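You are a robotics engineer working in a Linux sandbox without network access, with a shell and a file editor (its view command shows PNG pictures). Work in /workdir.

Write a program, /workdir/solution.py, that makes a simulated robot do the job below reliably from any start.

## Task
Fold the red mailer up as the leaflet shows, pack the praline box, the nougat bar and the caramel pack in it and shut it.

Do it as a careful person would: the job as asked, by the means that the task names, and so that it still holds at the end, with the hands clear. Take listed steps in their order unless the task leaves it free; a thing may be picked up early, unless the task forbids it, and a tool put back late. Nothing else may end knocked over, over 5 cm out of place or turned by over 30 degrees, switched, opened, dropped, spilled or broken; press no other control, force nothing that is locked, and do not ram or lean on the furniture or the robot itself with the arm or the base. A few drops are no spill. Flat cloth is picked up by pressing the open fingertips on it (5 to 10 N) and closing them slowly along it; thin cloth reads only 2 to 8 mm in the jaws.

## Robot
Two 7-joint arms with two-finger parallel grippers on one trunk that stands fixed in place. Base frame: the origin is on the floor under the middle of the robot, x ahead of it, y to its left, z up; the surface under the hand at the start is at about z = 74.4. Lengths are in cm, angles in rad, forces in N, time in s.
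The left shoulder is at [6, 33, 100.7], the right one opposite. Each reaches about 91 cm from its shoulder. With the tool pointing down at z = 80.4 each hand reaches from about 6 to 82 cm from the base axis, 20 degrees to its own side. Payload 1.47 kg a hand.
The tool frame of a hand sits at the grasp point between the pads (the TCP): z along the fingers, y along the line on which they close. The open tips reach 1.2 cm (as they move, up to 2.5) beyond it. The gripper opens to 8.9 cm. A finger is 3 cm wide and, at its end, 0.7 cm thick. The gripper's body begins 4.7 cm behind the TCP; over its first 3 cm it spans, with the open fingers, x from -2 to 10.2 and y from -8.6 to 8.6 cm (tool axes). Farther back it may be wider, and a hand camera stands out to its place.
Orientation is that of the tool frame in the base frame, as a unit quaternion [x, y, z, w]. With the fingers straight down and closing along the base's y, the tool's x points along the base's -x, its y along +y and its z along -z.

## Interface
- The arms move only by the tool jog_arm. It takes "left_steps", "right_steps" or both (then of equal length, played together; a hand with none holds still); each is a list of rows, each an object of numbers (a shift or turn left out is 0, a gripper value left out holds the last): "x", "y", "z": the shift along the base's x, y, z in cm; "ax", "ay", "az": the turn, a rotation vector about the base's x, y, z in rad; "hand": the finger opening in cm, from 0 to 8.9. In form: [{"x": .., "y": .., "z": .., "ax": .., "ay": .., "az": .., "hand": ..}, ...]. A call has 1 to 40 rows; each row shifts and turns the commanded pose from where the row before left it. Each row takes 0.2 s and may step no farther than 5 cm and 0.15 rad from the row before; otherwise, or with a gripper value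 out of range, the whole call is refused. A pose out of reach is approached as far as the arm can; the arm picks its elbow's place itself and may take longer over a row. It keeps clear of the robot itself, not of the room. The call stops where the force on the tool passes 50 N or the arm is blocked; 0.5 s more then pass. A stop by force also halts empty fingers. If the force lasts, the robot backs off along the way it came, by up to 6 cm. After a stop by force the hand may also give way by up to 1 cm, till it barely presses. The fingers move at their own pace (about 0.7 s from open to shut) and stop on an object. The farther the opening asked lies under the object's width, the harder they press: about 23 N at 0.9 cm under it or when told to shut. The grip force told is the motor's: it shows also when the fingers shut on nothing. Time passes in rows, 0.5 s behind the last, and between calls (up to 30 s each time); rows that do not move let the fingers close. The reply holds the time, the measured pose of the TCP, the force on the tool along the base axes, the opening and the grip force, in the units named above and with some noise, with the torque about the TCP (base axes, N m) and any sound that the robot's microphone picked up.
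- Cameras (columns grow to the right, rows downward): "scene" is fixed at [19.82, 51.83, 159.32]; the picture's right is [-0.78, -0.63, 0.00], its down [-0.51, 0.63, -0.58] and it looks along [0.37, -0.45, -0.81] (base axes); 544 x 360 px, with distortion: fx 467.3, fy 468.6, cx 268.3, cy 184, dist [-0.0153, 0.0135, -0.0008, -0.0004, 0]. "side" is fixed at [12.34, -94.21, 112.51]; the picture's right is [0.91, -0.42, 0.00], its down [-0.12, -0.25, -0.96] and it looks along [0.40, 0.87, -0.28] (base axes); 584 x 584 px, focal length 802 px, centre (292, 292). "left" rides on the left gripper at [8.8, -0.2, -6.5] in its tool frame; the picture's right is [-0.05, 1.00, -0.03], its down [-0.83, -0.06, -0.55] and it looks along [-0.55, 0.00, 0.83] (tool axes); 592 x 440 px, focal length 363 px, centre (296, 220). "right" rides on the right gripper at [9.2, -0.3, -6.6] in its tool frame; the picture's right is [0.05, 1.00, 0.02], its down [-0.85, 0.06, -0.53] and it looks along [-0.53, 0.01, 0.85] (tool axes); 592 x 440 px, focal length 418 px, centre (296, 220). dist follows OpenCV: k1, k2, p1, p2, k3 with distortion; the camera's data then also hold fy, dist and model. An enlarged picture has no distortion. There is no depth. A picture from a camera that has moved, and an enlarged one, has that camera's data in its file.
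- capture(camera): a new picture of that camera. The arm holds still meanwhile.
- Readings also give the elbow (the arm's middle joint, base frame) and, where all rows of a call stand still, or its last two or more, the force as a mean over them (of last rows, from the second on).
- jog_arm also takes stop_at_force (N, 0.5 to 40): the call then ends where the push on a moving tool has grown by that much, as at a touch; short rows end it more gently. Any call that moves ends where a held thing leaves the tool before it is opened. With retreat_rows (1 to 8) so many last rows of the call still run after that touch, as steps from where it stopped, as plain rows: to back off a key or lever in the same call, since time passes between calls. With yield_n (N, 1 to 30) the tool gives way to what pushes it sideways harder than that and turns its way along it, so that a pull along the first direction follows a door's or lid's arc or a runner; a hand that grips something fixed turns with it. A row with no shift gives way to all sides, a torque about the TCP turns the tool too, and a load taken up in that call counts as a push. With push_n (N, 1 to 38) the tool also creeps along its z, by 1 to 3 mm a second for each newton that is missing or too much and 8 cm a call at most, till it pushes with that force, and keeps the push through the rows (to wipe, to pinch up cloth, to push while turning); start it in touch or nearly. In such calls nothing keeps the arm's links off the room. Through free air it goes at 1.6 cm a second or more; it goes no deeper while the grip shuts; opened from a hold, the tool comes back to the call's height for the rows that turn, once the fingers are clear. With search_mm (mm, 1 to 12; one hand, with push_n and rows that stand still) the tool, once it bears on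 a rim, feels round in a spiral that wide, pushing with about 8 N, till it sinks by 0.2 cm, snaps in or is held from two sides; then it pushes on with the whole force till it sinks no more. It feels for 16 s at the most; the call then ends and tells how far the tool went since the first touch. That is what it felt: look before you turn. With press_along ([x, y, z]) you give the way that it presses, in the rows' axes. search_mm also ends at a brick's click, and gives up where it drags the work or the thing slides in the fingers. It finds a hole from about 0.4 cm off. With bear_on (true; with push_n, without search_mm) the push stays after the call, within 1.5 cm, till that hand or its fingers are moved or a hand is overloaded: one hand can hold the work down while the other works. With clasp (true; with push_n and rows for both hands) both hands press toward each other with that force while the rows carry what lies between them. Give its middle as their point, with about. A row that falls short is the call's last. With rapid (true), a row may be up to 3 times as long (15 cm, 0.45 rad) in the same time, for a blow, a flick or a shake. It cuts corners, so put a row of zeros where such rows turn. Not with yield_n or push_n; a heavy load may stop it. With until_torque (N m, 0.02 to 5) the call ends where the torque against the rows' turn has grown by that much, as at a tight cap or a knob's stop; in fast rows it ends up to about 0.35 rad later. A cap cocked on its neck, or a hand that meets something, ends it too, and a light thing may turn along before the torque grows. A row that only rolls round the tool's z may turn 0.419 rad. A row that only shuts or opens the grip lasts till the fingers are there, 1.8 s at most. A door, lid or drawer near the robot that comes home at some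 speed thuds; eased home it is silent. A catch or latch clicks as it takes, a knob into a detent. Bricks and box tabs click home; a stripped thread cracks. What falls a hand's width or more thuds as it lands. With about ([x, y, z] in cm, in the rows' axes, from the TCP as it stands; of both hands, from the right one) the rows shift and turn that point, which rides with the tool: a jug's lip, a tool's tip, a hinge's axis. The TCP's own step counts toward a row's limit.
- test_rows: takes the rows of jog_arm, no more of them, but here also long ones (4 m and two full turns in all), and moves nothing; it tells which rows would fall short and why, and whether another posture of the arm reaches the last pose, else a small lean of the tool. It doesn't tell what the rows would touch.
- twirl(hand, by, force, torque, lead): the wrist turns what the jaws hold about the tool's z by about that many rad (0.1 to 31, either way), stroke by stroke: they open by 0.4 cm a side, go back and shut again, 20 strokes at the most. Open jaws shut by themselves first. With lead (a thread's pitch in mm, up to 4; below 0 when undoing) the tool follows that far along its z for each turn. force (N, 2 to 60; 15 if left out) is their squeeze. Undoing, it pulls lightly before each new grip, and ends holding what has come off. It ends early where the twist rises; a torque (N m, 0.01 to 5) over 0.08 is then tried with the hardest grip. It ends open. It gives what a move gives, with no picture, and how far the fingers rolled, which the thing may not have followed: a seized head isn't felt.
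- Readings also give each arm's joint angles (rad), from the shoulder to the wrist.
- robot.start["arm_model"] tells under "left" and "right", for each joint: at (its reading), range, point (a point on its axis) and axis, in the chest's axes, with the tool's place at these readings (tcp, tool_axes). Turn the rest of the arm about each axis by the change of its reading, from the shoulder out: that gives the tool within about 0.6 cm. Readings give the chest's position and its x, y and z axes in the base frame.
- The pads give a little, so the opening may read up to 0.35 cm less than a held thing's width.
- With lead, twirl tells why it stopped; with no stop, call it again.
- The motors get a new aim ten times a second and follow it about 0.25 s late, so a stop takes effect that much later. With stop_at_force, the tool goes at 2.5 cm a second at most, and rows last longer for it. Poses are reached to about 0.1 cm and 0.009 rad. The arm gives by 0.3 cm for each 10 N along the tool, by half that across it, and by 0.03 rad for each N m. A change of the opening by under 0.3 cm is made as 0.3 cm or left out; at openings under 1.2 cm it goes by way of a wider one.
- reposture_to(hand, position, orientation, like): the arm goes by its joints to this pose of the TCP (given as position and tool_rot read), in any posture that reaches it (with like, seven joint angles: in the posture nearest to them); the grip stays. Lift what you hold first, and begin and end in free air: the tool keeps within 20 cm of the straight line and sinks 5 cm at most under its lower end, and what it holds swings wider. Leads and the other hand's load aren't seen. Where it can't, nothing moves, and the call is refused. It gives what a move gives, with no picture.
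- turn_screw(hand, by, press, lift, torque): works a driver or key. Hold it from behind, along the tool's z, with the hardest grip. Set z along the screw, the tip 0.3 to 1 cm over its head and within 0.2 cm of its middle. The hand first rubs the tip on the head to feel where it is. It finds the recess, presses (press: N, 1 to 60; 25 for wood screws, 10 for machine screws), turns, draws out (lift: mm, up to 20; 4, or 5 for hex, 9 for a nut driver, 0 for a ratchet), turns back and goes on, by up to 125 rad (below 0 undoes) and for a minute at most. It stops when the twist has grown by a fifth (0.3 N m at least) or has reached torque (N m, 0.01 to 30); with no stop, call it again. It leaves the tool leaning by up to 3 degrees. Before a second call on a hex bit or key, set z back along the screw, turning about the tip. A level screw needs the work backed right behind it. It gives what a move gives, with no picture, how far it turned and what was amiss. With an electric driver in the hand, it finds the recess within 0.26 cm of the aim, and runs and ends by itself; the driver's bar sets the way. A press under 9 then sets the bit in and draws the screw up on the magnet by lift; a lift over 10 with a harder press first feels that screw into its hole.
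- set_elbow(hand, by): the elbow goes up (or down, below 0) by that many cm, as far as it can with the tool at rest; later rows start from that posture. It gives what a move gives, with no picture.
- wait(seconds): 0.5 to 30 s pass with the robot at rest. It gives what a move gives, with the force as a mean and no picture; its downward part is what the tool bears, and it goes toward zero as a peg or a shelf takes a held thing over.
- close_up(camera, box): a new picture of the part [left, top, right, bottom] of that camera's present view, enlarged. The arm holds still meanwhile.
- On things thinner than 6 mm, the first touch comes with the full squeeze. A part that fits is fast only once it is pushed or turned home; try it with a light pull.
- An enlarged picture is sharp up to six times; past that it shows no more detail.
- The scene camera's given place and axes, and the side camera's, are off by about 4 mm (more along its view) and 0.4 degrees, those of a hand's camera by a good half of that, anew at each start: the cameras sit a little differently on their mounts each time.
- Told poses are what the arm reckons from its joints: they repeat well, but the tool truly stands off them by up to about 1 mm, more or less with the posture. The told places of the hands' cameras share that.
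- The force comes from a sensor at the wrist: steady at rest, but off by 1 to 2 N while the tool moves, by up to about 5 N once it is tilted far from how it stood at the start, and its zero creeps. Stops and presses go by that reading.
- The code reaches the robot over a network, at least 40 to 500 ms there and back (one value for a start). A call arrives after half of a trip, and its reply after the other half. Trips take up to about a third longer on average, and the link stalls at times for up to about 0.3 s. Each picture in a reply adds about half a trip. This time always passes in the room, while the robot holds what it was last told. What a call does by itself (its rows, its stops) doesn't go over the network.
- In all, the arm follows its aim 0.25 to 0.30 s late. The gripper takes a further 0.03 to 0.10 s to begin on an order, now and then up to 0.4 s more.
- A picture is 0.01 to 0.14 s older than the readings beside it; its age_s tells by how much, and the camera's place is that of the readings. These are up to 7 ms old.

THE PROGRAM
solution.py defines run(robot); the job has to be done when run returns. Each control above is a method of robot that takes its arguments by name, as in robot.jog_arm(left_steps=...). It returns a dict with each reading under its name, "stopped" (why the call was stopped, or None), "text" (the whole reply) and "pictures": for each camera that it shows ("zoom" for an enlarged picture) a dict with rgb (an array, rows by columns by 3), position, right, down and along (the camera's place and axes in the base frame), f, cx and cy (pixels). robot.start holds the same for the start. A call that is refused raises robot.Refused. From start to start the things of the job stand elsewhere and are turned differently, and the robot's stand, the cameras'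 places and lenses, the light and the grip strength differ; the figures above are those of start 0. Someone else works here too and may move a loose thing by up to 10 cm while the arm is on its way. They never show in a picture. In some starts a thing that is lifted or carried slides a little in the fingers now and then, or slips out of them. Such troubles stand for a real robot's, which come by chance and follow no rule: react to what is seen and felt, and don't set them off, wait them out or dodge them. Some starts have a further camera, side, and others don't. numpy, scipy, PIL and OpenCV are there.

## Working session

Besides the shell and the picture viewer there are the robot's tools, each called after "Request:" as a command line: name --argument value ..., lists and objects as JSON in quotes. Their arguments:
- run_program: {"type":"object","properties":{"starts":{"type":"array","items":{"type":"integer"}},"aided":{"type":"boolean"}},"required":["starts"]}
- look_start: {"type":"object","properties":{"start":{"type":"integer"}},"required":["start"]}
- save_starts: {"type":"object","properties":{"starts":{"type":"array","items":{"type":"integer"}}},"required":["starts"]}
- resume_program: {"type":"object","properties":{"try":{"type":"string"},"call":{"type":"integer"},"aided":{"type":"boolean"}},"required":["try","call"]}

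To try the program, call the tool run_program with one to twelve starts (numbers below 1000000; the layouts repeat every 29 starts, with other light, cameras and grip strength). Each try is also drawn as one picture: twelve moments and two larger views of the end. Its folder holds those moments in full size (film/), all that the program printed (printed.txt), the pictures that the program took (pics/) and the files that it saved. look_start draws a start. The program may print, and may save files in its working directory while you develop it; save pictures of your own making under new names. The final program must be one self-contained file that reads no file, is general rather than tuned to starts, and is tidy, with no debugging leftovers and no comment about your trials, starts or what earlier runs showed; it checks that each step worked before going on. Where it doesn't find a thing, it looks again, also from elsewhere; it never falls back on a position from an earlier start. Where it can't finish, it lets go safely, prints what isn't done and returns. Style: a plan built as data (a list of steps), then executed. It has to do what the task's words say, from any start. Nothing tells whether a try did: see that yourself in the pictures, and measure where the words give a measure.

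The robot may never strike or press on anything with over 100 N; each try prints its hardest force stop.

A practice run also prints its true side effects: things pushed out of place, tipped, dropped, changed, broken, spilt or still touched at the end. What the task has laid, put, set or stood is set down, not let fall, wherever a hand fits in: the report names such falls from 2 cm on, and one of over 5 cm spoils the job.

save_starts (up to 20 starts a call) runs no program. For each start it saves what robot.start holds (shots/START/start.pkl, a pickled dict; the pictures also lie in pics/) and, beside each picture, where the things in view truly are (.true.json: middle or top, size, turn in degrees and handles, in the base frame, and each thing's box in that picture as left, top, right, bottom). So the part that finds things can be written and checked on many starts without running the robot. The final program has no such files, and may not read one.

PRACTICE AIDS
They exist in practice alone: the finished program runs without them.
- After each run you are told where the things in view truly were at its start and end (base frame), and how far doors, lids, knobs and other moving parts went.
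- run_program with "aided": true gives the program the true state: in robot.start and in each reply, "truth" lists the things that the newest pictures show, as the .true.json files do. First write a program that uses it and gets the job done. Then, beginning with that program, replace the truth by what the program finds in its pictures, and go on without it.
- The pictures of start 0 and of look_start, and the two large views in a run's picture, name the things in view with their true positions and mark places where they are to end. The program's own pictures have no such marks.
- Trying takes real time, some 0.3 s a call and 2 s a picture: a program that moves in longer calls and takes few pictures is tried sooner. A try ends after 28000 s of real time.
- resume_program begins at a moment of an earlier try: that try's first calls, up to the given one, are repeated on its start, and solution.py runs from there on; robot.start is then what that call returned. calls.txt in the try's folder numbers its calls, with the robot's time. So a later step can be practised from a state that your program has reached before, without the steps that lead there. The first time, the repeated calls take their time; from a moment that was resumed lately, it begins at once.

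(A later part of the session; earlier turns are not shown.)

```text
truly, parts that move: red mailer back wall turns from 90 (shut) to 0 (open) degrees: -0 at the start, -0.1 to 132.1 on the way, 90.8 at the end; red mailer right inner wall turns from 90 (shut) to 0 (open) degrees: 0 at the start, 0 to 128 on the way, 90.6 at the end; red mailer left outer wall turns from 90 (shut) to 0 (open) degrees: -0 at the start, -0 to 90.5 on the way, 89.6 at the end; red mailer left back ear turns from 90 (shut) to 0 (open) degrees: 0 at the start, 0 to 155 on the way, 89.5 at the end; red mailer front wall turns from 90 (shut) to 0 (open) degrees: 0 at the start, 0 to 132.7 on the way, 89.4 at the end; red mailer right outer wall turns from 90 (shut) to 0 (open) degrees: -0 at the start, -6.2 to 90.5 on the way, 89.6 at the end; red mailer left wall top turns from 90 (shut) to 0 (open) degrees: 0 at the start, -0.7 to 93.8 on the way, 91.9 at the end; red mailer right back ear turns from 90 (shut) to 0 (open) degrees: 0 at the start, -3.8 to 153.7 on the way, 89.5 at the end
Could not pack the praline box: stopped in row 14 (right hand): the held thing left the tool; the commanded pose is now the measured one
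The mailer is folded, packed and shut.

start 99: the program ran to its end; ended at 1122 s after 541 calls; force stops 0; side effects: none; picture: runs/082_start99/film.png
truly, at the start (base frame, cm): red mailer middle [34.3, 18.2, 74.8], turned -87.0 degrees; praline box middle [51.4, -15.2, 75.5], turned 44.0 degrees; red mailer inside top [34.7, 18.2, 75.0], turned -87.0 degrees; nougat bar middle [37.4, -12.7, 75.4], turned 76.0 degrees; caramel pack middle [50.8, -0.5, 75.4], turned -3.0 degrees; red mailer right inner wall middle [35.3, -2.1, 74.8], turned to 0.0 degrees (shut 90.0, open 0.0); red mailer right wall top middle [35.1, 1.6, 74.8], turned to 0.0 degrees (shut 90.0, open 0.0); red mailer right back ear middle [44.1, 7.0, 74.8], turned to 0.0 degrees (shut 90.0, open 0.0); red mailer right outer wall middle [34.9, 5.4, 74.8], turned to -0.0 degrees (shut 90.0, open 0.0); red mailer back wall middle [43.6, 18.6, 74.8], turned to -0.0 degrees (shut 90.0, open 0.0); red mailer right lid wing middle [53.4, 8.3, 74.8], turned to 0.0 degrees (shut 90.0, open 0.0); red mailer left back ear middle [42.9, 30.2, 74.8], turned to 0.0 degrees (shut 90.0, open 0.0); red mailer lid middle [52.8, 19.1, 74.8], turned to -0.0 degrees (shut 90.0, open 0.0); red mailer left outer wall middle [33.7, 31.0, 74.8], turned to -0.0 degrees (shut 90.0, open 0.0); red mailer left lid wing middle [52.3, 29.9, 74.8], turned to 0.0 degrees (shut 90.0, open 0.0); red mailer right front ear middle [25.7, 6.1, 74.8], turned to -0.0 degrees (shut 90.0, open 0.0)
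truly, at the end (base frame, cm): red mailer middle [37.4, 11.3, 74.8], turned -83.0 degrees; praline box middle [37.5, 11.1, 75.8], turned -174.0 degrees; red mailer inside top [37.8, 11.3, 75.0], turned -83.0 degrees; nougat bar middle [36.4, 11.2, 77.3], turned 96.0 degrees; caramel pack middle [36.3, 10.9, 78.9], turned -83.0 degrees; red mailer left wall top middle [36.3, 20.2, 81.7], turned to 89.8 degrees (shut 90.0, open 0.0); red mailer right wall top middle [38.5, 2.3, 81.7], turned to 89.5 degrees (shut 90.0, open 0.0); red mailer left outer wall middle [36.2, 20.5, 78.3], turned to 89.6 degrees (shut 90.0, open 0.0); red mailer right outer wall middle [38.6, 2.0, 78.3], turned to 89.6 degrees (shut 90.0, open 0.0); red mailer left lid wing middle [36.6, 19.0, 79.0], turned to 99.9 degrees (shut 90.0, open 0.0); red mailer right front ear middle [35.3, 1.9, 78.1], turned to 89.5 degrees (shut 90.0, open 0.0); red mailer right lid wing middle [38.5, 3.6, 79.0], turned to 100.9 degrees (shut 90.0, open 0.0); red mailer left inner wall middle [36.3, 19.8, 78.3], turned to 89.6 degrees (shut 90.0, open 0.0); red mailer left front ear middle [33.0, 19.8, 78.1], turned to 89.5 degrees (shut 90.0, open 0.0); red mailer right inner wall middle [38.5, 2.7, 78.3], turned to 89.9 degrees (shut 90.0, open 0.0); red mailer left back ear middle [39.5, 20.6, 78.1], turned to 89.5 degrees (shut 90.0, open 0.0)
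truly, parts that move: red mailer right inner wall turns from 90 (shut) to 0 (open) degrees: 0 at the start, -0.1 to 130.4 on the way, 89.9 at the end; red mailer right wall top turns from 90 (shut) to 0 (open) degrees: 0 at the start, -2 to 91.5 on the way, 89.5 at the end; red mailer right back ear turns from 90 (shut) to 0 (open) degrees: 0 at the start, -3.8 to 153.2 on the way, 89.5 at the end; red mailer right outer wall turns from 90 (shut) to 0 (open) degrees: -0 at the start, -5.2 to 90.5 on the way, 89.6 at the end; red mailer back wall turns from 90 (shut) to 0 (open) degrees: -0 at the start, -0.1 to 131.8 on the way, 90.6 at the end; red mailer right lid wing turns from 90 (shut) to 0 (open) degrees: 0 at the start, -4.5 to 169.7 on the way, 100.9 at the end; red mailer left back ear turns from 90 (shut) to 0 (open) degrees: 0 at the start, 0 to 154.4 on the way, 89.5 at the end; red mailer lid turns from 90 (shut) to 0 (open) degrees: -0 at the start, -9.3 to 91.5 on the way, 91.5 at the end
The mailer is folded, packed and shut.
```

```bash
cd /workdir && dev/s | sed 's/card 0.00 0.00 0.00 0.00 0.00 0.00 0.00 ready//'
```

```text
start61 found 0.91 dz -0.01 drags 0 takes 4 looks 0.96 0.97 0.97    rolls 2c 2c slid -0.32 -0.26 -0.12 packed 0.42 0.31 0.31 bent -2.5 home -0.12
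start64 found 0.86 dz 0.09 drags 0 takes 5 looks 0.95 0.97 0.98    rolls 2c 2c slid -0.16 0.04 -0.08 packed 0.41 0.31 0.35 bent -1.9 home -0.13
    == pack the praline box 351 876   TROUBLE something is in the hand's way l F[ 0.1  0.7 -0.1] w8.55 r F[-0.8  0.8  1.4] w6.86 [0.  0.1 0.1] -0/0 
start66 found 0.86 dz 0.11 drags 0 takes 4 looks 0.85 0.93 0.96 card 0.00 0.00 0.00 0.00 0.00 0.00 0.93 0.85 0.84 0.76 ready   rolls 2c 2c slid -0.16 0.15 packed 0.43 0.30 0.08 bent -3.2 -5.7 -5.9 -5.7 home 
    == pack the nougat bar 374 768   TROUBLE it is not between the fingers l F[-0.6 -0.  -0.2] w8.60 r F[ 0.5 -0.4  0.3] w3.31 [0.  0.3 0.1] 0/0 
    == shut the lid 469 948   TROUBLE the lid gapes l F[-0.6  0.1 -0.3] w8.60 r F[ 0.5 -0.4  0.2] w8.60 [0.  0.3 0.1] 0/0 L=79 LLW=102 RLW=100 TF=99
    == shut the lid 517 1058   TROUBLE the lid gapes l F[-0.6  0.2 -0.3] w8.57 r F[ 0.5 -0.3  0.2] w8.57 [0.1 0.2 0.1] 1/0 L=81 LLW=101 RLW=100 TF=96
    == shut the lid 560 1151   TROUBLE the lid gapes l F[-0.8  0.4  0. ] w8.57 r F[ 0.4 -0.1  0. ] w8.57 [0.1 0.2 0.1] -0/0 L=82 LLW=101 RLW=100 TF=96
    == shut the lid 603 1248   TROUBLE the lid gapes l F[-0.9  0.9 -0.2] w8.64 r F[ 0.4 -0.3 -0.2] w8.57 [0.1 0.2 0.1] -0/0 L=81 LLW=102 RLW=100 TF=96
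start68 found 0.61 dz 0.10 drags 0 takes 4 looks 0.92 0.92 0.95 card 0.00 0.00 0.00 0.00 ready   rolls 2c 2c slid 0.59 -3.86 -3.84 -3.84 -3.86 packed 0.38 bent  home 
    == find the flat mailer 0 0   TROUBLE the views of the flat mailer do not agree l F[ 0.1  0.2 -0.3] w8.60 r F[0.2 0.1 0. ] w8.60 [-0.   0.1  0.2] 1/0 
    == pack the nougat bar 383 772   TROUBLE it does not go into the box l F[0.4 0.1 0. ] w8.57 r F[-0.2  0.  -0.2] w4.19 [0.  0.2 0.1] -0/0 
    == pack the nougat bar 413 825   TROUBLE it does not go into the box l F[ 0.   0.1 -0.1] w8.57 r F[-0.2  0.1 -0.2] w4.19 [0.  0.2 0.1] -0/0 
    == pack the nougat bar 443 879   TROUBLE it does not go into the box l F[-0.3  0.1 -0.1] w8.57 r F[-0.4  0.  -0.2] w4.19 [0.1 0.2 0.1] -0/0 
    == pack the nougat bar 473 930   TROUBLE it does not go into the box l F[ 0.   0.2 -0.1] w8.57 r F[-0.2  0.2 -0.1] w4.19 [0.  0.2 0.1] 0/0 
start69 found 0.84 dz 0.14 drags 0 takes 4 looks 0.96 0.96 0.97    rolls 2c 2c slid -0.21 -0.06 -0.07 packed 0.48 0.32 0.34 bent -2.6 home -0.09
    == pack the caramel pack 394 867   TROUBLE it is not between the fingers l F[ 0.3  0.1 -0.4] w8.56 r F[-0.4  0.1  0.1] w3.84 [0.  0.2 0.1] 0/0 
start71 found 0.86 dz 0.14 drags 0 takes 4 looks 0.95 0.96 0.96    rolls 3c 2c slid -0.11 -0.03 -0.06 packed 0.43 0.35 0.34 bent -2.5 home -0.12
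    == pack the caramel pack 398 884   TROUBLE stopped in row 15 (right hand): the held thing left the tool; the commanded pose is now the measured one l F[0.5 0.3 0.2] w8.60 r F[-0.5 -0.2  0.3] w3.80 [-0.1  0.1  0.1] 0/0 
start72 found 0.81 dz 0.16 drags 0 takes 5 looks 0.96 0.97 0.97    rolls 3c 4c slid -0.08 -0.15 0.17 packed 0.43 0.28 0.31 bent -2.3 home -0.09
start88 found 0.83 dz 0.42 drags 1 takes 4 looks 0.96 0.96 0.97    rolls 2c 2c slid 0.07 0.24 0.07 packed 0.46 0.32 0.36 bent -2.2 home -0.15
start91 found 0.85 dz 0.20 drags 1 takes 4 looks 0.97 0.97 0.97    rolls 2c 2c slid 0.02 -0.08 -0.02 packed 0.41 0.31 0.32 bent -2.5 home -0.14
start94 found 0.88 dz 0.10 drags 0 takes 5 looks 0.83 0.96 0.96    rolls 2c 2c slid -0.07 0.02 0.05 packed 0.51 0.28 0.34 bent -1.5 home -0.16
    == pack the praline box 341 783   TROUBLE stopped in row 40 (right hand): the held thing left the tool; the commanded pose is now the measured one l F[-0.8 -0.1 -0.2] w8.58 r F[0.3 0.1 0.7] w5.06 [0.1 0.1 0.1] -0/0 
    == pack the caramel pack 420 951   TROUBLE it is not between the fingers l F[-1.   0.5  0. ] w8.58 r F[-0.2  0.3  0.6] w3.84 [0.1 0.1 0.1] -0/0 
start96 found 0.83 dz 0.04 drags 0 takes 4 looks 0.93 0.95 0.96    rolls 2c 2c slid -0.00 0.06 0.10 packed 0.42 0.26 0.26 bent -2.1 home -0.17
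    == pack the praline box 325 716   TROUBLE stopped in row 14 (right hand): the held thing left the tool; the commanded pose is now the measured one l F[ 0.5 -0.3  0.1] w8.55 r F[-0.2  0.2  0.6] w4.77 [-0.   0.1  0.1] 1/0 
start99 found 0.92 dz 0.13 drags 1 takes 4 looks 0.92 0.92 0.92    rolls 2c 2c slid 0.05 -0.09 -0.06 packed 0.47 0.27 0.30 bent -2.5 home -0.12
```

```bash
cd /workdir && ls dev && wc -l dev/core.py dev/see.py dev/fold.py dev/plan.py dev/stub.py && dev/l 082_start66 | tail -80
```

```text
core.py
data.py
dbg.py
e1.py
e10.py
e11.py
e2.py
e3.py
e4.py
e5.py
e6.py
e7.py
e8.py
e9.py
ed.py
emu
emu.py
feas.py
final.py
final_solution.py
fold.py
fold_old.py
geo.py
kin.py
l
lib0.py
mc.py
mk
mont.py
old
ortho.py
p
plan.py
rs
s
see.py
stub.py
t1.py
t2.py
t3.py
t4.py
tile.py
why.py
  402 dev/core.py
  200 dev/see.py
  686 dev/fold.py
   57 dev/plan.py
   73 dev/stub.py
 1418 total
  way 0.28 <53,10,-0>  [0.  0.3 0.1] 0/0 
== pack the praline box 345 711
  packed 0.00  [0.  0.3 0.1] 0/0 
  picked r F[ 0.3 -0.6  0.3] w5.26 [0.  0.3 0.1] 0/0 
  slid -0.16 true [0.4 0.  9.3] 180.0 [9.9, 5.3] r F[ 0.6 -0.4 -0.4] w5.26 [0.  0.3 0.1] 0/0 
  laid -0.01 true [0.4 0.  1. ] 180.0 [9.9, 5.3] r F[ 0.7 -0.6  0.6] w5.26 [0.  0.3 0.1] 0/0 
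  packed 0.43  [0.  0.3 0.1] 0/0 
== pack the nougat bar 374 768
  packed 0.00  [0.  0.3 0.1] 0/0 
  picked r F[ 0.5 -0.4  0.3] w3.31 [0.  0.3 0.1] 0/0 
  joints [-0.042, -0.119, 0.061, 1.918, 0.007, 1.34, 1.583] [0.129, 0.279, 0.009, 2.32, -0.003, 0.546, -0.365] [-2.23 22.28 31.  ] [ -1.82 -36.56   2.
  TROUBLE it is not between the fingers l F[-0.6 -0.  -0.2] w8.60 r F[ 0.5 -0.4  0.3] w3.31 [0.  0.3 0.1] 0/0 
== pack the nougat bar 395 798
  packed 0.00   
  picked r F[ 0.6 -0.6  0.3] w3.28  
  slid 0.15 true [-1.1 -0.2  9.3] 90.0 [10.9, 3.4] r F[ 0.5 -0.5  0.1] w3.28  
  laid -0.03 true [-1.1 -0.2  2.6] 90.0 [10.9, 3.4] r F[ 0.3 -0.3  0.2] w3.28  
  packed 0.30  [-0.   0.3  0.1] 0/0 
== pack the caramel pack 428 849
  packed 0.08  [-0.   0.3  0.1] 0/0 
== fold the left wing in 430 849
  swept l F[-2.  -0.1  0.5] w0.00  L=-4 LLW=169
  card 0.00   
== fold the right wing in 447 893
  tight left 0.28    LLW=101
  swept r F[-0.5 -0.8  0.2] w0.00 [0.1 0.4 0.1] 1/0 L=-4 LLW=101 RLW=167
  card 0.00  [0.  0.3 0.1] 1/0 LLW=101
== shut the lid 469 948
  down r F[ 1.5 -2.   3.7] w0.00 l F[-1.4  0.3  8.7] w8.14  L=78 LLW=101 RLW=100 TF=14
  firm r F[ 1.6 -0.9  3.3] w0.00 l F[-5.7  1.4 29.6] w8.57  L=78 LLW=101 RLW=100 TF=13
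  bent [-5.95 -3.25 10.42] r F[-3.2 -0.3  0.5] w0.00 l F[-4.1  1.1 28.3] w8.57  LLW=101 RLW=100 TF=102
  horn [-5.67 -3.26  9.38] r F[-1.5 -0.  13.3] w0.00  LLW=101 RLW=100 TF=113
  pressed to 50 l F[ 5.6 -0.5 10.1] w0.00 r F[-5.9 -2.6 15.3] w0.00  L=43 LLW=101 RLW=100 TF=115
  tilted r F[-2.8 -1.  15.1] w0.00 l F[1.1 0.7 2.3] w0.00  L=50 LLW=101 RLW=100 TF=114
  pressed to 69 l F[1.9 1.  4.3] w0.00 r F[-4.9 -2.4 16.1] w0.00  L=66 LLW=101 RLW=100 TF=115
  pressed to 86 l F[-3.9  0.7 13. ] w0.00 r F[ 0.6 -0.2  0.1] w8.60 [0.4 0.2 0.1] 4/0 L=80 LLW=101 RLW=100 TF=98
  home 1.29 l F[-1.   0.2  4.2] w0.00 [0.4 0.2 0.1] 4/0 L=80 LLW=101 RLW=100 TF=98
  card 0.93  [0.  0.3 0.1] 0/0 L=79 LLW=102 RLW=100 TF=99
  joints [-0.005, -0.103, 0.035, 1.904, 0.005, 1.34, 1.58] [0.429, 0.028, 0.007, 1.758, -0.002, 1.358, 2.023] [-0.87 22.21 30.96] [ -3.78 -21.76  30.9
  TROUBLE the lid gapes l F[-0.6  0.1 -0.3] w8.60 r F[ 0.5 -0.4  0.2] w8.60 [0.  0.3 0.1] 0/0 L=79 LLW=102 RLW=100 TF=99
== shut the lid 517 1058
  down r F[ 0.7 -0.4  0.2] w0.00 l F[-1.3 -0.2  9.4] w8.17 [0.  0.3 0.1] 0/0 L=78 LLW=101 RLW=100 TF=99
  firm r F[ 0.6 -0.3  0.3] w0.00 l F[-5.3  0.3 28.7] w8.57 [0.  0.3 0.1] 0/0 L=78 LLW=101 RLW=100 TF=99
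  bent [-6.32 -3.25 10.35] r F[-5.7 -1.5  2.2] w0.00 l F[-4.8  0.3 28.5] w8.57 [0.1 0.3 0.1] 0/0 L=81 LLW=101 RLW=100 TF=96
  horn [-6.41 -3.16  9.42] r F[-3.   0.3 13.9] w0.00 [0.1 0.3 0.1] 0/0 L=83 LLW=101 RLW=100 TF=94
  pressed to 50 l F[-0.7  0.  -0.3] w0.00 r F[-3.9 -0.4 14.8] w0.00 [0.1 0.3 0.1] 0/0 L=83 LLW=101 RLW=100 TF=94
  tilted r F[-3.7 -0.5 14.1] w0.00 l F[-0.5 -0.2 -0.2] w0.00 [0.1 0.3 0.1] 0/0 L=82 LLW=101 RLW=100 TF=98
  pressed to 69 l F[-1.   0.2 -0.4] w0.00 r F[-3.7 -0.6 14.2] w0.00 [0.1 0.3 0.1] 0/0 L=82 LLW=101 RLW=100 TF=98
  pressed to 86 l F[-3.6  0.4 12.2] w0.00 r F[ 0.4 -0.5  0.1] w8.57  L=81 LLW=101 RLW=100 TF=97
  home 1.28 l F[-2.   0.4  3.3] w0.00  L=81 LLW=101 RLW=100 TF=96
  card 0.85   L=81 LLW=101 RLW=100 TF=96
  joints [-0.023, -0.143, 0.059, 1.944, 0.007, 1.339, 1.658] [0.415, 0.082, 0.002, 1.693, -0.002, 1.367, 1.937] [-2.01 22.06 31.  ] [ -2.36 -21.93  30
  TROUBLE the lid gapes l F[-0.6  0.2 -0.3] w8.57 r F[ 0.5 -0.3  0.2] w8.57  L=81 LLW=101 RLW=100 TF=96
== shut the lid 560 1151
  down r F[ 0.3 -0.1  0.1] w0.00 l F[-1.4  0.2  8.3] w8.06  L=80 LLW=101 RLW=100 TF=98
  firm r F[ 0.3 -0.5  0.2] w0.00 l F[-5.1  0.4 28.7] w8.60  L=80 LLW=101 RLW=100 TF=98
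  bent [-6.3  -3.27 10.42] r F[-5.9 -2.1  1.8] w0.00 l F[-5.2  0.9 28.8] w8.57  L=83 LLW=101 RLW=100 TF=95
  horn [-6.24 -3.14  9.41] r F[-6.1 -3.8 13.8] w0.00  BW=85 L=85 LLW=101 RLW=100 TF=94
  pressed to 50 l F[-0.7  0.  -0.1] w0.00 r F[-4.3 -2.7 14.4] w0.00 [0.5 0.3 0.1] 1/0 L=84 LLW=101 RLW=100 TF=94
  tilted r F[-3.3 -1.3 14.8] w0.00 l F[-0.8 -0.1 -0.1] w0.00 [0.5 0.3 0.1] 1/0 L=83 LLW=101 RLW=100 TF=99
  pressed to 69 l F[-0.9 -0.  -0.3] w0.00 r F[-3.4 -1.5 15.1] w0.00 [0.5 0.3 0.1] 1/0 L=83 LLW=101 RLW=100 TF=99
  pressed to 86 l F[-2.8  0.8 11.4] w0.00 r F[ 0.6 -0.   0. ] w8.57 [0.7 0.2 0.1] 1/0 L=81 LLW=101 RLW=100 TF=96
  home 1.33 l F[-2.   0.5  2.7] w0.00 [0.7 0.2 0.1] 1/0 L=82 LLW=101 RLW=100 TF=96
  card 0.84   L=82 LLW=101 RLW=100 TF=96
  joints [0.077, -0.145, -0.033, 1.951, -0.005, 1.333, 1.679] [0.452, 0.089, -0.042, 1.684, 0.007, 1.365, 1.916] [-2.37 22.05 30.9 ] [ -2.85 -21.91  3
  TROUBLE the lid gapes l F[-0.8  0.4  0. ] w8.57 r F[ 0.4 -0.1  0. ] w8.57  L=82 LLW=101 RLW=100 TF=96
== shut the lid 603 1248
  down r F[ 0.5 -0.4 -0.1] w0.00 l F[-1.4  0.2  8.7] w8.14  L=80 LLW=101 RLW=100 TF=97
  firm r F[ 0.4 -0.3  0.1] w0.00 l F[-5.6  0.6 28. ] w8.53  L=80 LLW=101 RLW=100 TF=97
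  bent [-6.24 -3.23 10.35] r F[-5.7 -2.2  1.4] w0.00 l F[-5.6  1.5 29. ] w8.57  L=84 LLW=101 RLW=100 TF=93
  horn [-6.16 -3.01  9.39] r F[-7.5 -3.6 14.4] w0.00  BW=85 L=86 LLW=101 RLW=100 TF=94
  pressed to 50 l F[-0.6  0.1 -0.5] w0.00 r F[-4.4 -3.5 14.5] w0.00 [0.6 0.4 0.1] 2/0 L=84 LLW=101 RLW=100 TF=94
  tilted r F[-3.  -3.1 14.4] w0.00 l F[-0.6  0.3 -0.5] w0.00 [0.6 0.4 0.1] 2/0 L=83 LLW=101 RLW=100 TF=98
  pressed to 69 l F[-0.6  0.4 -0.4] w0.00 r F[-3.  -3.3 14.5] w0.00 [0.6 0.4 0.1] 2/0 L=83 LLW=101 RLW=100 TF=98
  pressed to 86 l F[-3.6  0.8 11.7] w0.00 r F[ 0.5 -0.3 -0.2] w8.57 [0.7 0.4 0.1] 2/0 L=82 LLW=101 RLW=100 TF=96
  home 1.25 l F[-1.9  0.7  3.5] w0.00 [0.7 0.4 0.1] 2/0 L=82 LLW=102 RLW=100 TF=96
  card 0.76   L=81 LLW=102 RLW=100 TF=96
  joints [0.094, -0.134, -0.049, 1.937, -0.007, 1.337, 1.695] [0.449, 0.122, -0.047, 1.642, 0.007, 1.379, 1.899] [-1.77 21.89 31.  ] [ -3.41 -22.03  3
  TROUBLE the lid gapes l F[-0.9  0.9 -0.2] w8.64 r F[ 0.4 -0.3 -0.2] w8.57  L=81 LLW=102 RLW=100 TF=96
STATE {'mounts': {1: [-0.1113, 0.1503, -0.2769, 0.0043, 0.0012, -0.0019], -1: [0.1957, 0.2676, -0.3785, -0.0034, -0.0032, 0.0018]}, 'tables': {1: [0.1
```

```bash
cd /workdir && cat dev/see.py
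```

```text
# ---------------------------------------------------------------- seeing the mailer

def traced(*corners):
    """Pairs of close points along edges of the mailer's left half; the card lies to the left of their direction."""
    return np.array([(a + t * (b - a), a + t * (b - a) + 0.05 * unit(b - a))
                     for a, b in itertools.pairwise(np.array([(*corner, CARD)[:3] for corner in corners]))
                     for t in np.linspace(0, 1, int(np.linalg.norm(b - a) / 0.45) + 2)[1:-1]]).reshape(-1, 2, 3)


def on_side(h, edges):
    return edges if h == LEFT else edges[:, ::-1] * (1, -1, 1)


HALF_BLANK = traced((30.55, 0), (30.55, 6.4), (29.15, 7.75), (23.9, 7.75), (21.5, 14.2), (17.85, 14.2), (14.9, 12.05),
                    (13.5, 10.1), (12.55, 10), (12.4, 12), (11, 14.5), (6.05, 14.5), (6.05, 16.2), (5.65, 16.4),
                    (5.33, 23.6), (-5.33, 23.6), (-5.65, 16.4), (-6.05, 16.2), (-6.05, 14.5), (-11, 14.5),
                    (-12.4, 12), (-12.6, 9.2), (-12.8, 9), (-12.8, 1))
BLANK = np.vstack([on_side(h, HALF_BLANK) for h in NAME])
HALF_BOX = np.vstack([traced((6, 9.45, 3), (6, 9.32, 0.15), (-5.95, 9.32, 0.15), (-5.95, 9.45, RIM)),
                      traced((-5.66, 8, RIM), (-5.66, 1, RIM)), traced((-5.66, -1, RIM), (-5.66, -7, RIM))])


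def fixed_edges(raised, h):
    """The edges on that hand's side that do not depend on how far a crease has sprung back."""
    if ("side", h) in raised:
        return on_side(h, HALF_BOX)
    u, v, _ = HALF_BLANK[:, 0].T
    flat = [(v > 14.6) | (u * end < 0) | (("wall", end) not in raised) for end in (FRONT, BACK)]
    return on_side(h, HALF_BLANK[np.all(flat, 0)])


class View:
    """A hand camera's picture, as logarithms: of its brightness, and of its red and its blue over its green."""

    def __init__(self, picture, mount, table=None):
        logs = np.log(cv2.GaussianBlur(picture["rgb"].astype(np.float32), (0, 0), 0.7) + 6)
        self.light, self.red, self.blue = logs[..., 1], logs[..., 0] - logs[..., 1], logs[..., 2] - logs[..., 1]
        self.position, self.axes = picture["position"], np.transpose([picture[k] for k in ("right", "down", "along")])
        self.focal, self.centre = picture["f"], vec(picture["cx"], picture["cy"])
        self.mount, self.table = mount, table

    def project(self, points):
        local = ((points - self.position) @ self.axes - self.mount[:3]) @ Rot.from_rotvec(self.mount[3:]).as_matrix()
        return self.centre + self.focal * local[..., :2] / np.maximum(local[..., 2:], 1)

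    def across(self, edges, offsets):
        """For each edge, the pixels that lie so many cm outside it, and their direction."""
        pixels = self.project(edges)
        outward = unit(pixels[..., 1, ::-1] - pixels[..., 0, ::-1]) * (-1, 1)
        scale = self.focal / np.linalg.norm(edges[..., :1, :] - self.position, axis=-1, keepdims=True)
        return pixels[..., :1, :] + scale * np.reshape(offsets, (-1, 1)) * outward[..., None, :], outward

    def contrast(self, edges):
        """The share of the edges that have red inside and none outside."""
        inside, outside = np.moveaxis(sample(self.red, self.across(edges, (-1, 1))[0]), -1, 0)
        return np.mean((inside > RED) & (inside - outside > 0.3), -1)

    def surroundings(self, edges):
        """The red and the blue of the lighter half of what lies outside the edges."""
        light, red, blue = (sample(image, self.across(edges, 1.5)[0]) for image in (self.light, self.red, self.blue))
        lit = light > np.nanmedian(light) - 0.2
        return np.median(red[lit]), np.median(blue[lit])

    def borders(self, edges, reach):
        """Where the red ends near each edge: which edges show that, the pixels and the outward directions."""
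        pixels, outward = self.across(edges, np.arange(-reach - 0.3, reach + 0.301, 0.02))
        profile = np.clip(sample(self.red, pixels), 0.1, 1.1)
        fall = -np.nan_to_num(ndimage.gaussian_filter1d(profile, 7, order=1, mode="nearest"))
        best = fall.argmax(1)
        clear = (fall.max(1) > 0.011) & (best >= 15) & (best < fall.shape[1] - 15)
        return clear, pixels[clear, best[clear]], outward[clear]


def sample(image, pixels):
    """The picture's values at these pixels, NaN outside it."""
    return ndimage.map_coordinates(image, np.moveaxis(pixels[..., ::-1], -1, 0), order=1, cval=np.nan)


def search(view, edges, frame, reach, turns):
    """The place on a grid round the frame at which the edges fit the picture best."""
    shifts = np.array(list(itertools.product(*[np.arange(-reach, reach + 0.1, 1.25)] * 2, [0])))
    scores = [view.contrast(frame.moved(0, 0, yaw).to_base(edges[::len(edges) // 80 + 1]) + shifts[:, None, None])
              - 0.004 * np.linalg.norm(shifts, axis=1) - 0.001 * abs(yaw) for yaw in turns]
    i, j = np.unravel_index(np.argmax(scores), np.shape(scores))
    return Frame(frame.origin + shifts[j], frame.yaw + turns[i])


def fit(views, edges, frame, mounts=(), height_doubt=0.0):
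    """Lays the edges on the pictures, correcting the given camera mounts; gives the frame and the least share met."""
    doubts = np.r_[3, 3, 10, height_doubt, np.tile(MOUNT_DOUBT, len(mounts))]

    def adopt(values):
        values = values * doubts
        for mount, value in zip(mounts, values[4:].reshape(-1, 6)):
            mount[:] = value
        return frame.moved(*values[:4])

    def misses(values):
        points = adopt(values).to_base(edges[:, 0])
        return [((view.project(points[clear]) - pixels) * outward).sum(1)
                for view, (clear, pixels, outward) in zip(views, found)]

    def costs(values):
        miss = np.concatenate(misses(values))
        return np.r_[np.sign(miss) * np.sqrt(np.log1p((miss / (3 * reach)) ** 2)), 2 * values]

    best = np.zeros(len(doubts))
    for reach in (2 if mounts else 1.3, 1, 0.6, 0.35, 0.3):
        found = [view.borders(adopt(best).to_base(edges), reach) for view in views]
        best = least_squares(costs, best).x
    place = adopt(best)
    in_sight = [np.isfinite(sample(view.red, view.project(place.to_base(edges[:, 0])))).sum() for view in views]
    return place, min(np.sum(np.abs(miss) < 2) / max(count, 0.7 * len(edges)) for miss, count in zip(misses(best), in_sight))


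# ---------------------------------------------------------------- seeing the sweets

def wrapping(view, sweet):
    """The pixels that have the colour of that sweet's wrapping, judged against the table's."""
    red, blue = view.red - view.table[0], view.blue - view.table[1]
    bright = np.maximum(view.light - np.percentile(view.light, 70), 0)
    return {"blue": (blue - red > 0.3) & (view.blue > -0.17) & (view.red < 0.3),
            "green": (red < -0.16) & (view.red < 0.03) & (view.blue < -0.15),
            "yellow": (0.6 * bright - blue > 0.33) & (view.blue < -0.45) & (np.abs(view.red - 0.27) < 0.33),
            }[sweet.colour].astype(np.float32)


def grid(first, second, height, step):
    return np.stack(np.meshgrid(np.arange(*first, step), np.arange(*second, step), [height]), -1)[:, :, 0]


def top_face(corners, eye):
    """The middle, direction, length and width of a sweet's top, from an outline that may take in its sides."""
    short, long = sorted(np.diff(corners[:3], axis=0), key=np.linalg.norm)
    middle, sizes = corners.mean(0) * (1, 1, 0), []
    for side in (long, short):
        aside, size = (eye - middle) @ unit(side), np.linalg.norm(side)
        flank = max(abs(aside) - size / 2, 0) * SWEET_HEIGHT / (eye[2] - SWEET_HEIGHT)
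        middle = middle - np.sign(aside) * flank / 2 * unit(side)
        sizes.append(size - flank - 0.08)
    return middle, unit(long), *sizes


def spot_sweet(view, frame, sweet, slack):
    """The top face of the patch that looks most like the sweet, or None; the slack is for its proportions."""
    eye = frame.from_base(view.position)
    plane = grid((-45, 45), (-45, 45), SWEET_HEIGHT, 0.1) + eye * (1, 1, 0)
    mask = (sample(wrapping(view, sweet), view.project(frame.to_base(plane))) > 0.5).astype(np.uint8)
    for how, size in ((cv2.MORPH_CLOSE, 5), (cv2.MORPH_OPEN, 9)):
        mask = cv2.morphologyEx(mask, how, cv2.getStructuringElement(cv2.MORPH_ELLIPSE, (size, size)))
        patches, _ = cv2.findContours(mask, cv2.RETR_EXTERNAL, cv2.CHAIN_APPROX_SIMPLE)
        cv2.fillPoly(mask, patches, 1)
    best, least = None, 1.0
    for patch in (patch for patch in patches if cv2.contourArea(patch) > 1000):
        box = cv2.minAreaRect(patch)
        _, _, length, width = top = top_face(plane[0, 0] + 0.1 * np.c_[cv2.boxPoints(box), np.zeros(4)], eye)
        unlike = max(abs(length / sweet.length - 1) / 0.2, abs(length * sweet.width / sweet.length - width) / slack,
                     (1 - cv2.contourArea(patch) / np.prod(box[1])) / 0.3)
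        if unlike < least:
            best, least = top, unlike
    return best


def overhang(view, sweet, middle, along):
    """How far the underside of the sweet in the hand reaches from where its middle should be."""
    strip = grid((1.5, 9), (-1, 1), 0, 0.05)
    share = sample(wrapping(view, sweet), view.project(Frame(middle, bearing(along)).to_base(strip))).mean(0)
    return strip[0, np.nancumsum(share - 0.3).argmax(), 0] + 0.15


class Job(Arms):
    """The arms and their cameras, with what is known of the mailer."""

    def __init__(self, robot):
        super().__init__(robot, WORKPLACE)
        self.mounts, self.tables = {h: np.zeros(6) for h in NAME}, {}
        self.holds, self.raised = {}, set()

    def view(self, h):
        return View(self.robot.capture(camera=NAME[h])["pictures"][NAME[h]], self.mounts[h], self.tables.get(h))

    def look(self, h, share=0.6):
        """Takes the mailer's place from a new picture; tells whether that share of its edges is there."""
        view, edges = self.view(h), fixed_edges(self.raised, h)
        frame, met = fit([view], edges, search(view, edges, self.frame, 12.5, range(-24, 25, 4)))
        if met > share:
            self.frame = frame
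        st(self, 'look %s %.2f' % (NAME[h], met))
        return met > share

    def share(self, view, mask, points):
        """The share of these places that the mask covers in the picture."""
        return np.mean(sample(mask.astype(np.float32), view.project(self.frame.to_base(points))) > 0.5)

    def sees_card(self, h, points):
        view = self.view(h)
        st(self, 'card %.2f' % self.share(view, view.red > RED, points))
        return self.share(view, view.red > RED, points) > 0.35
```

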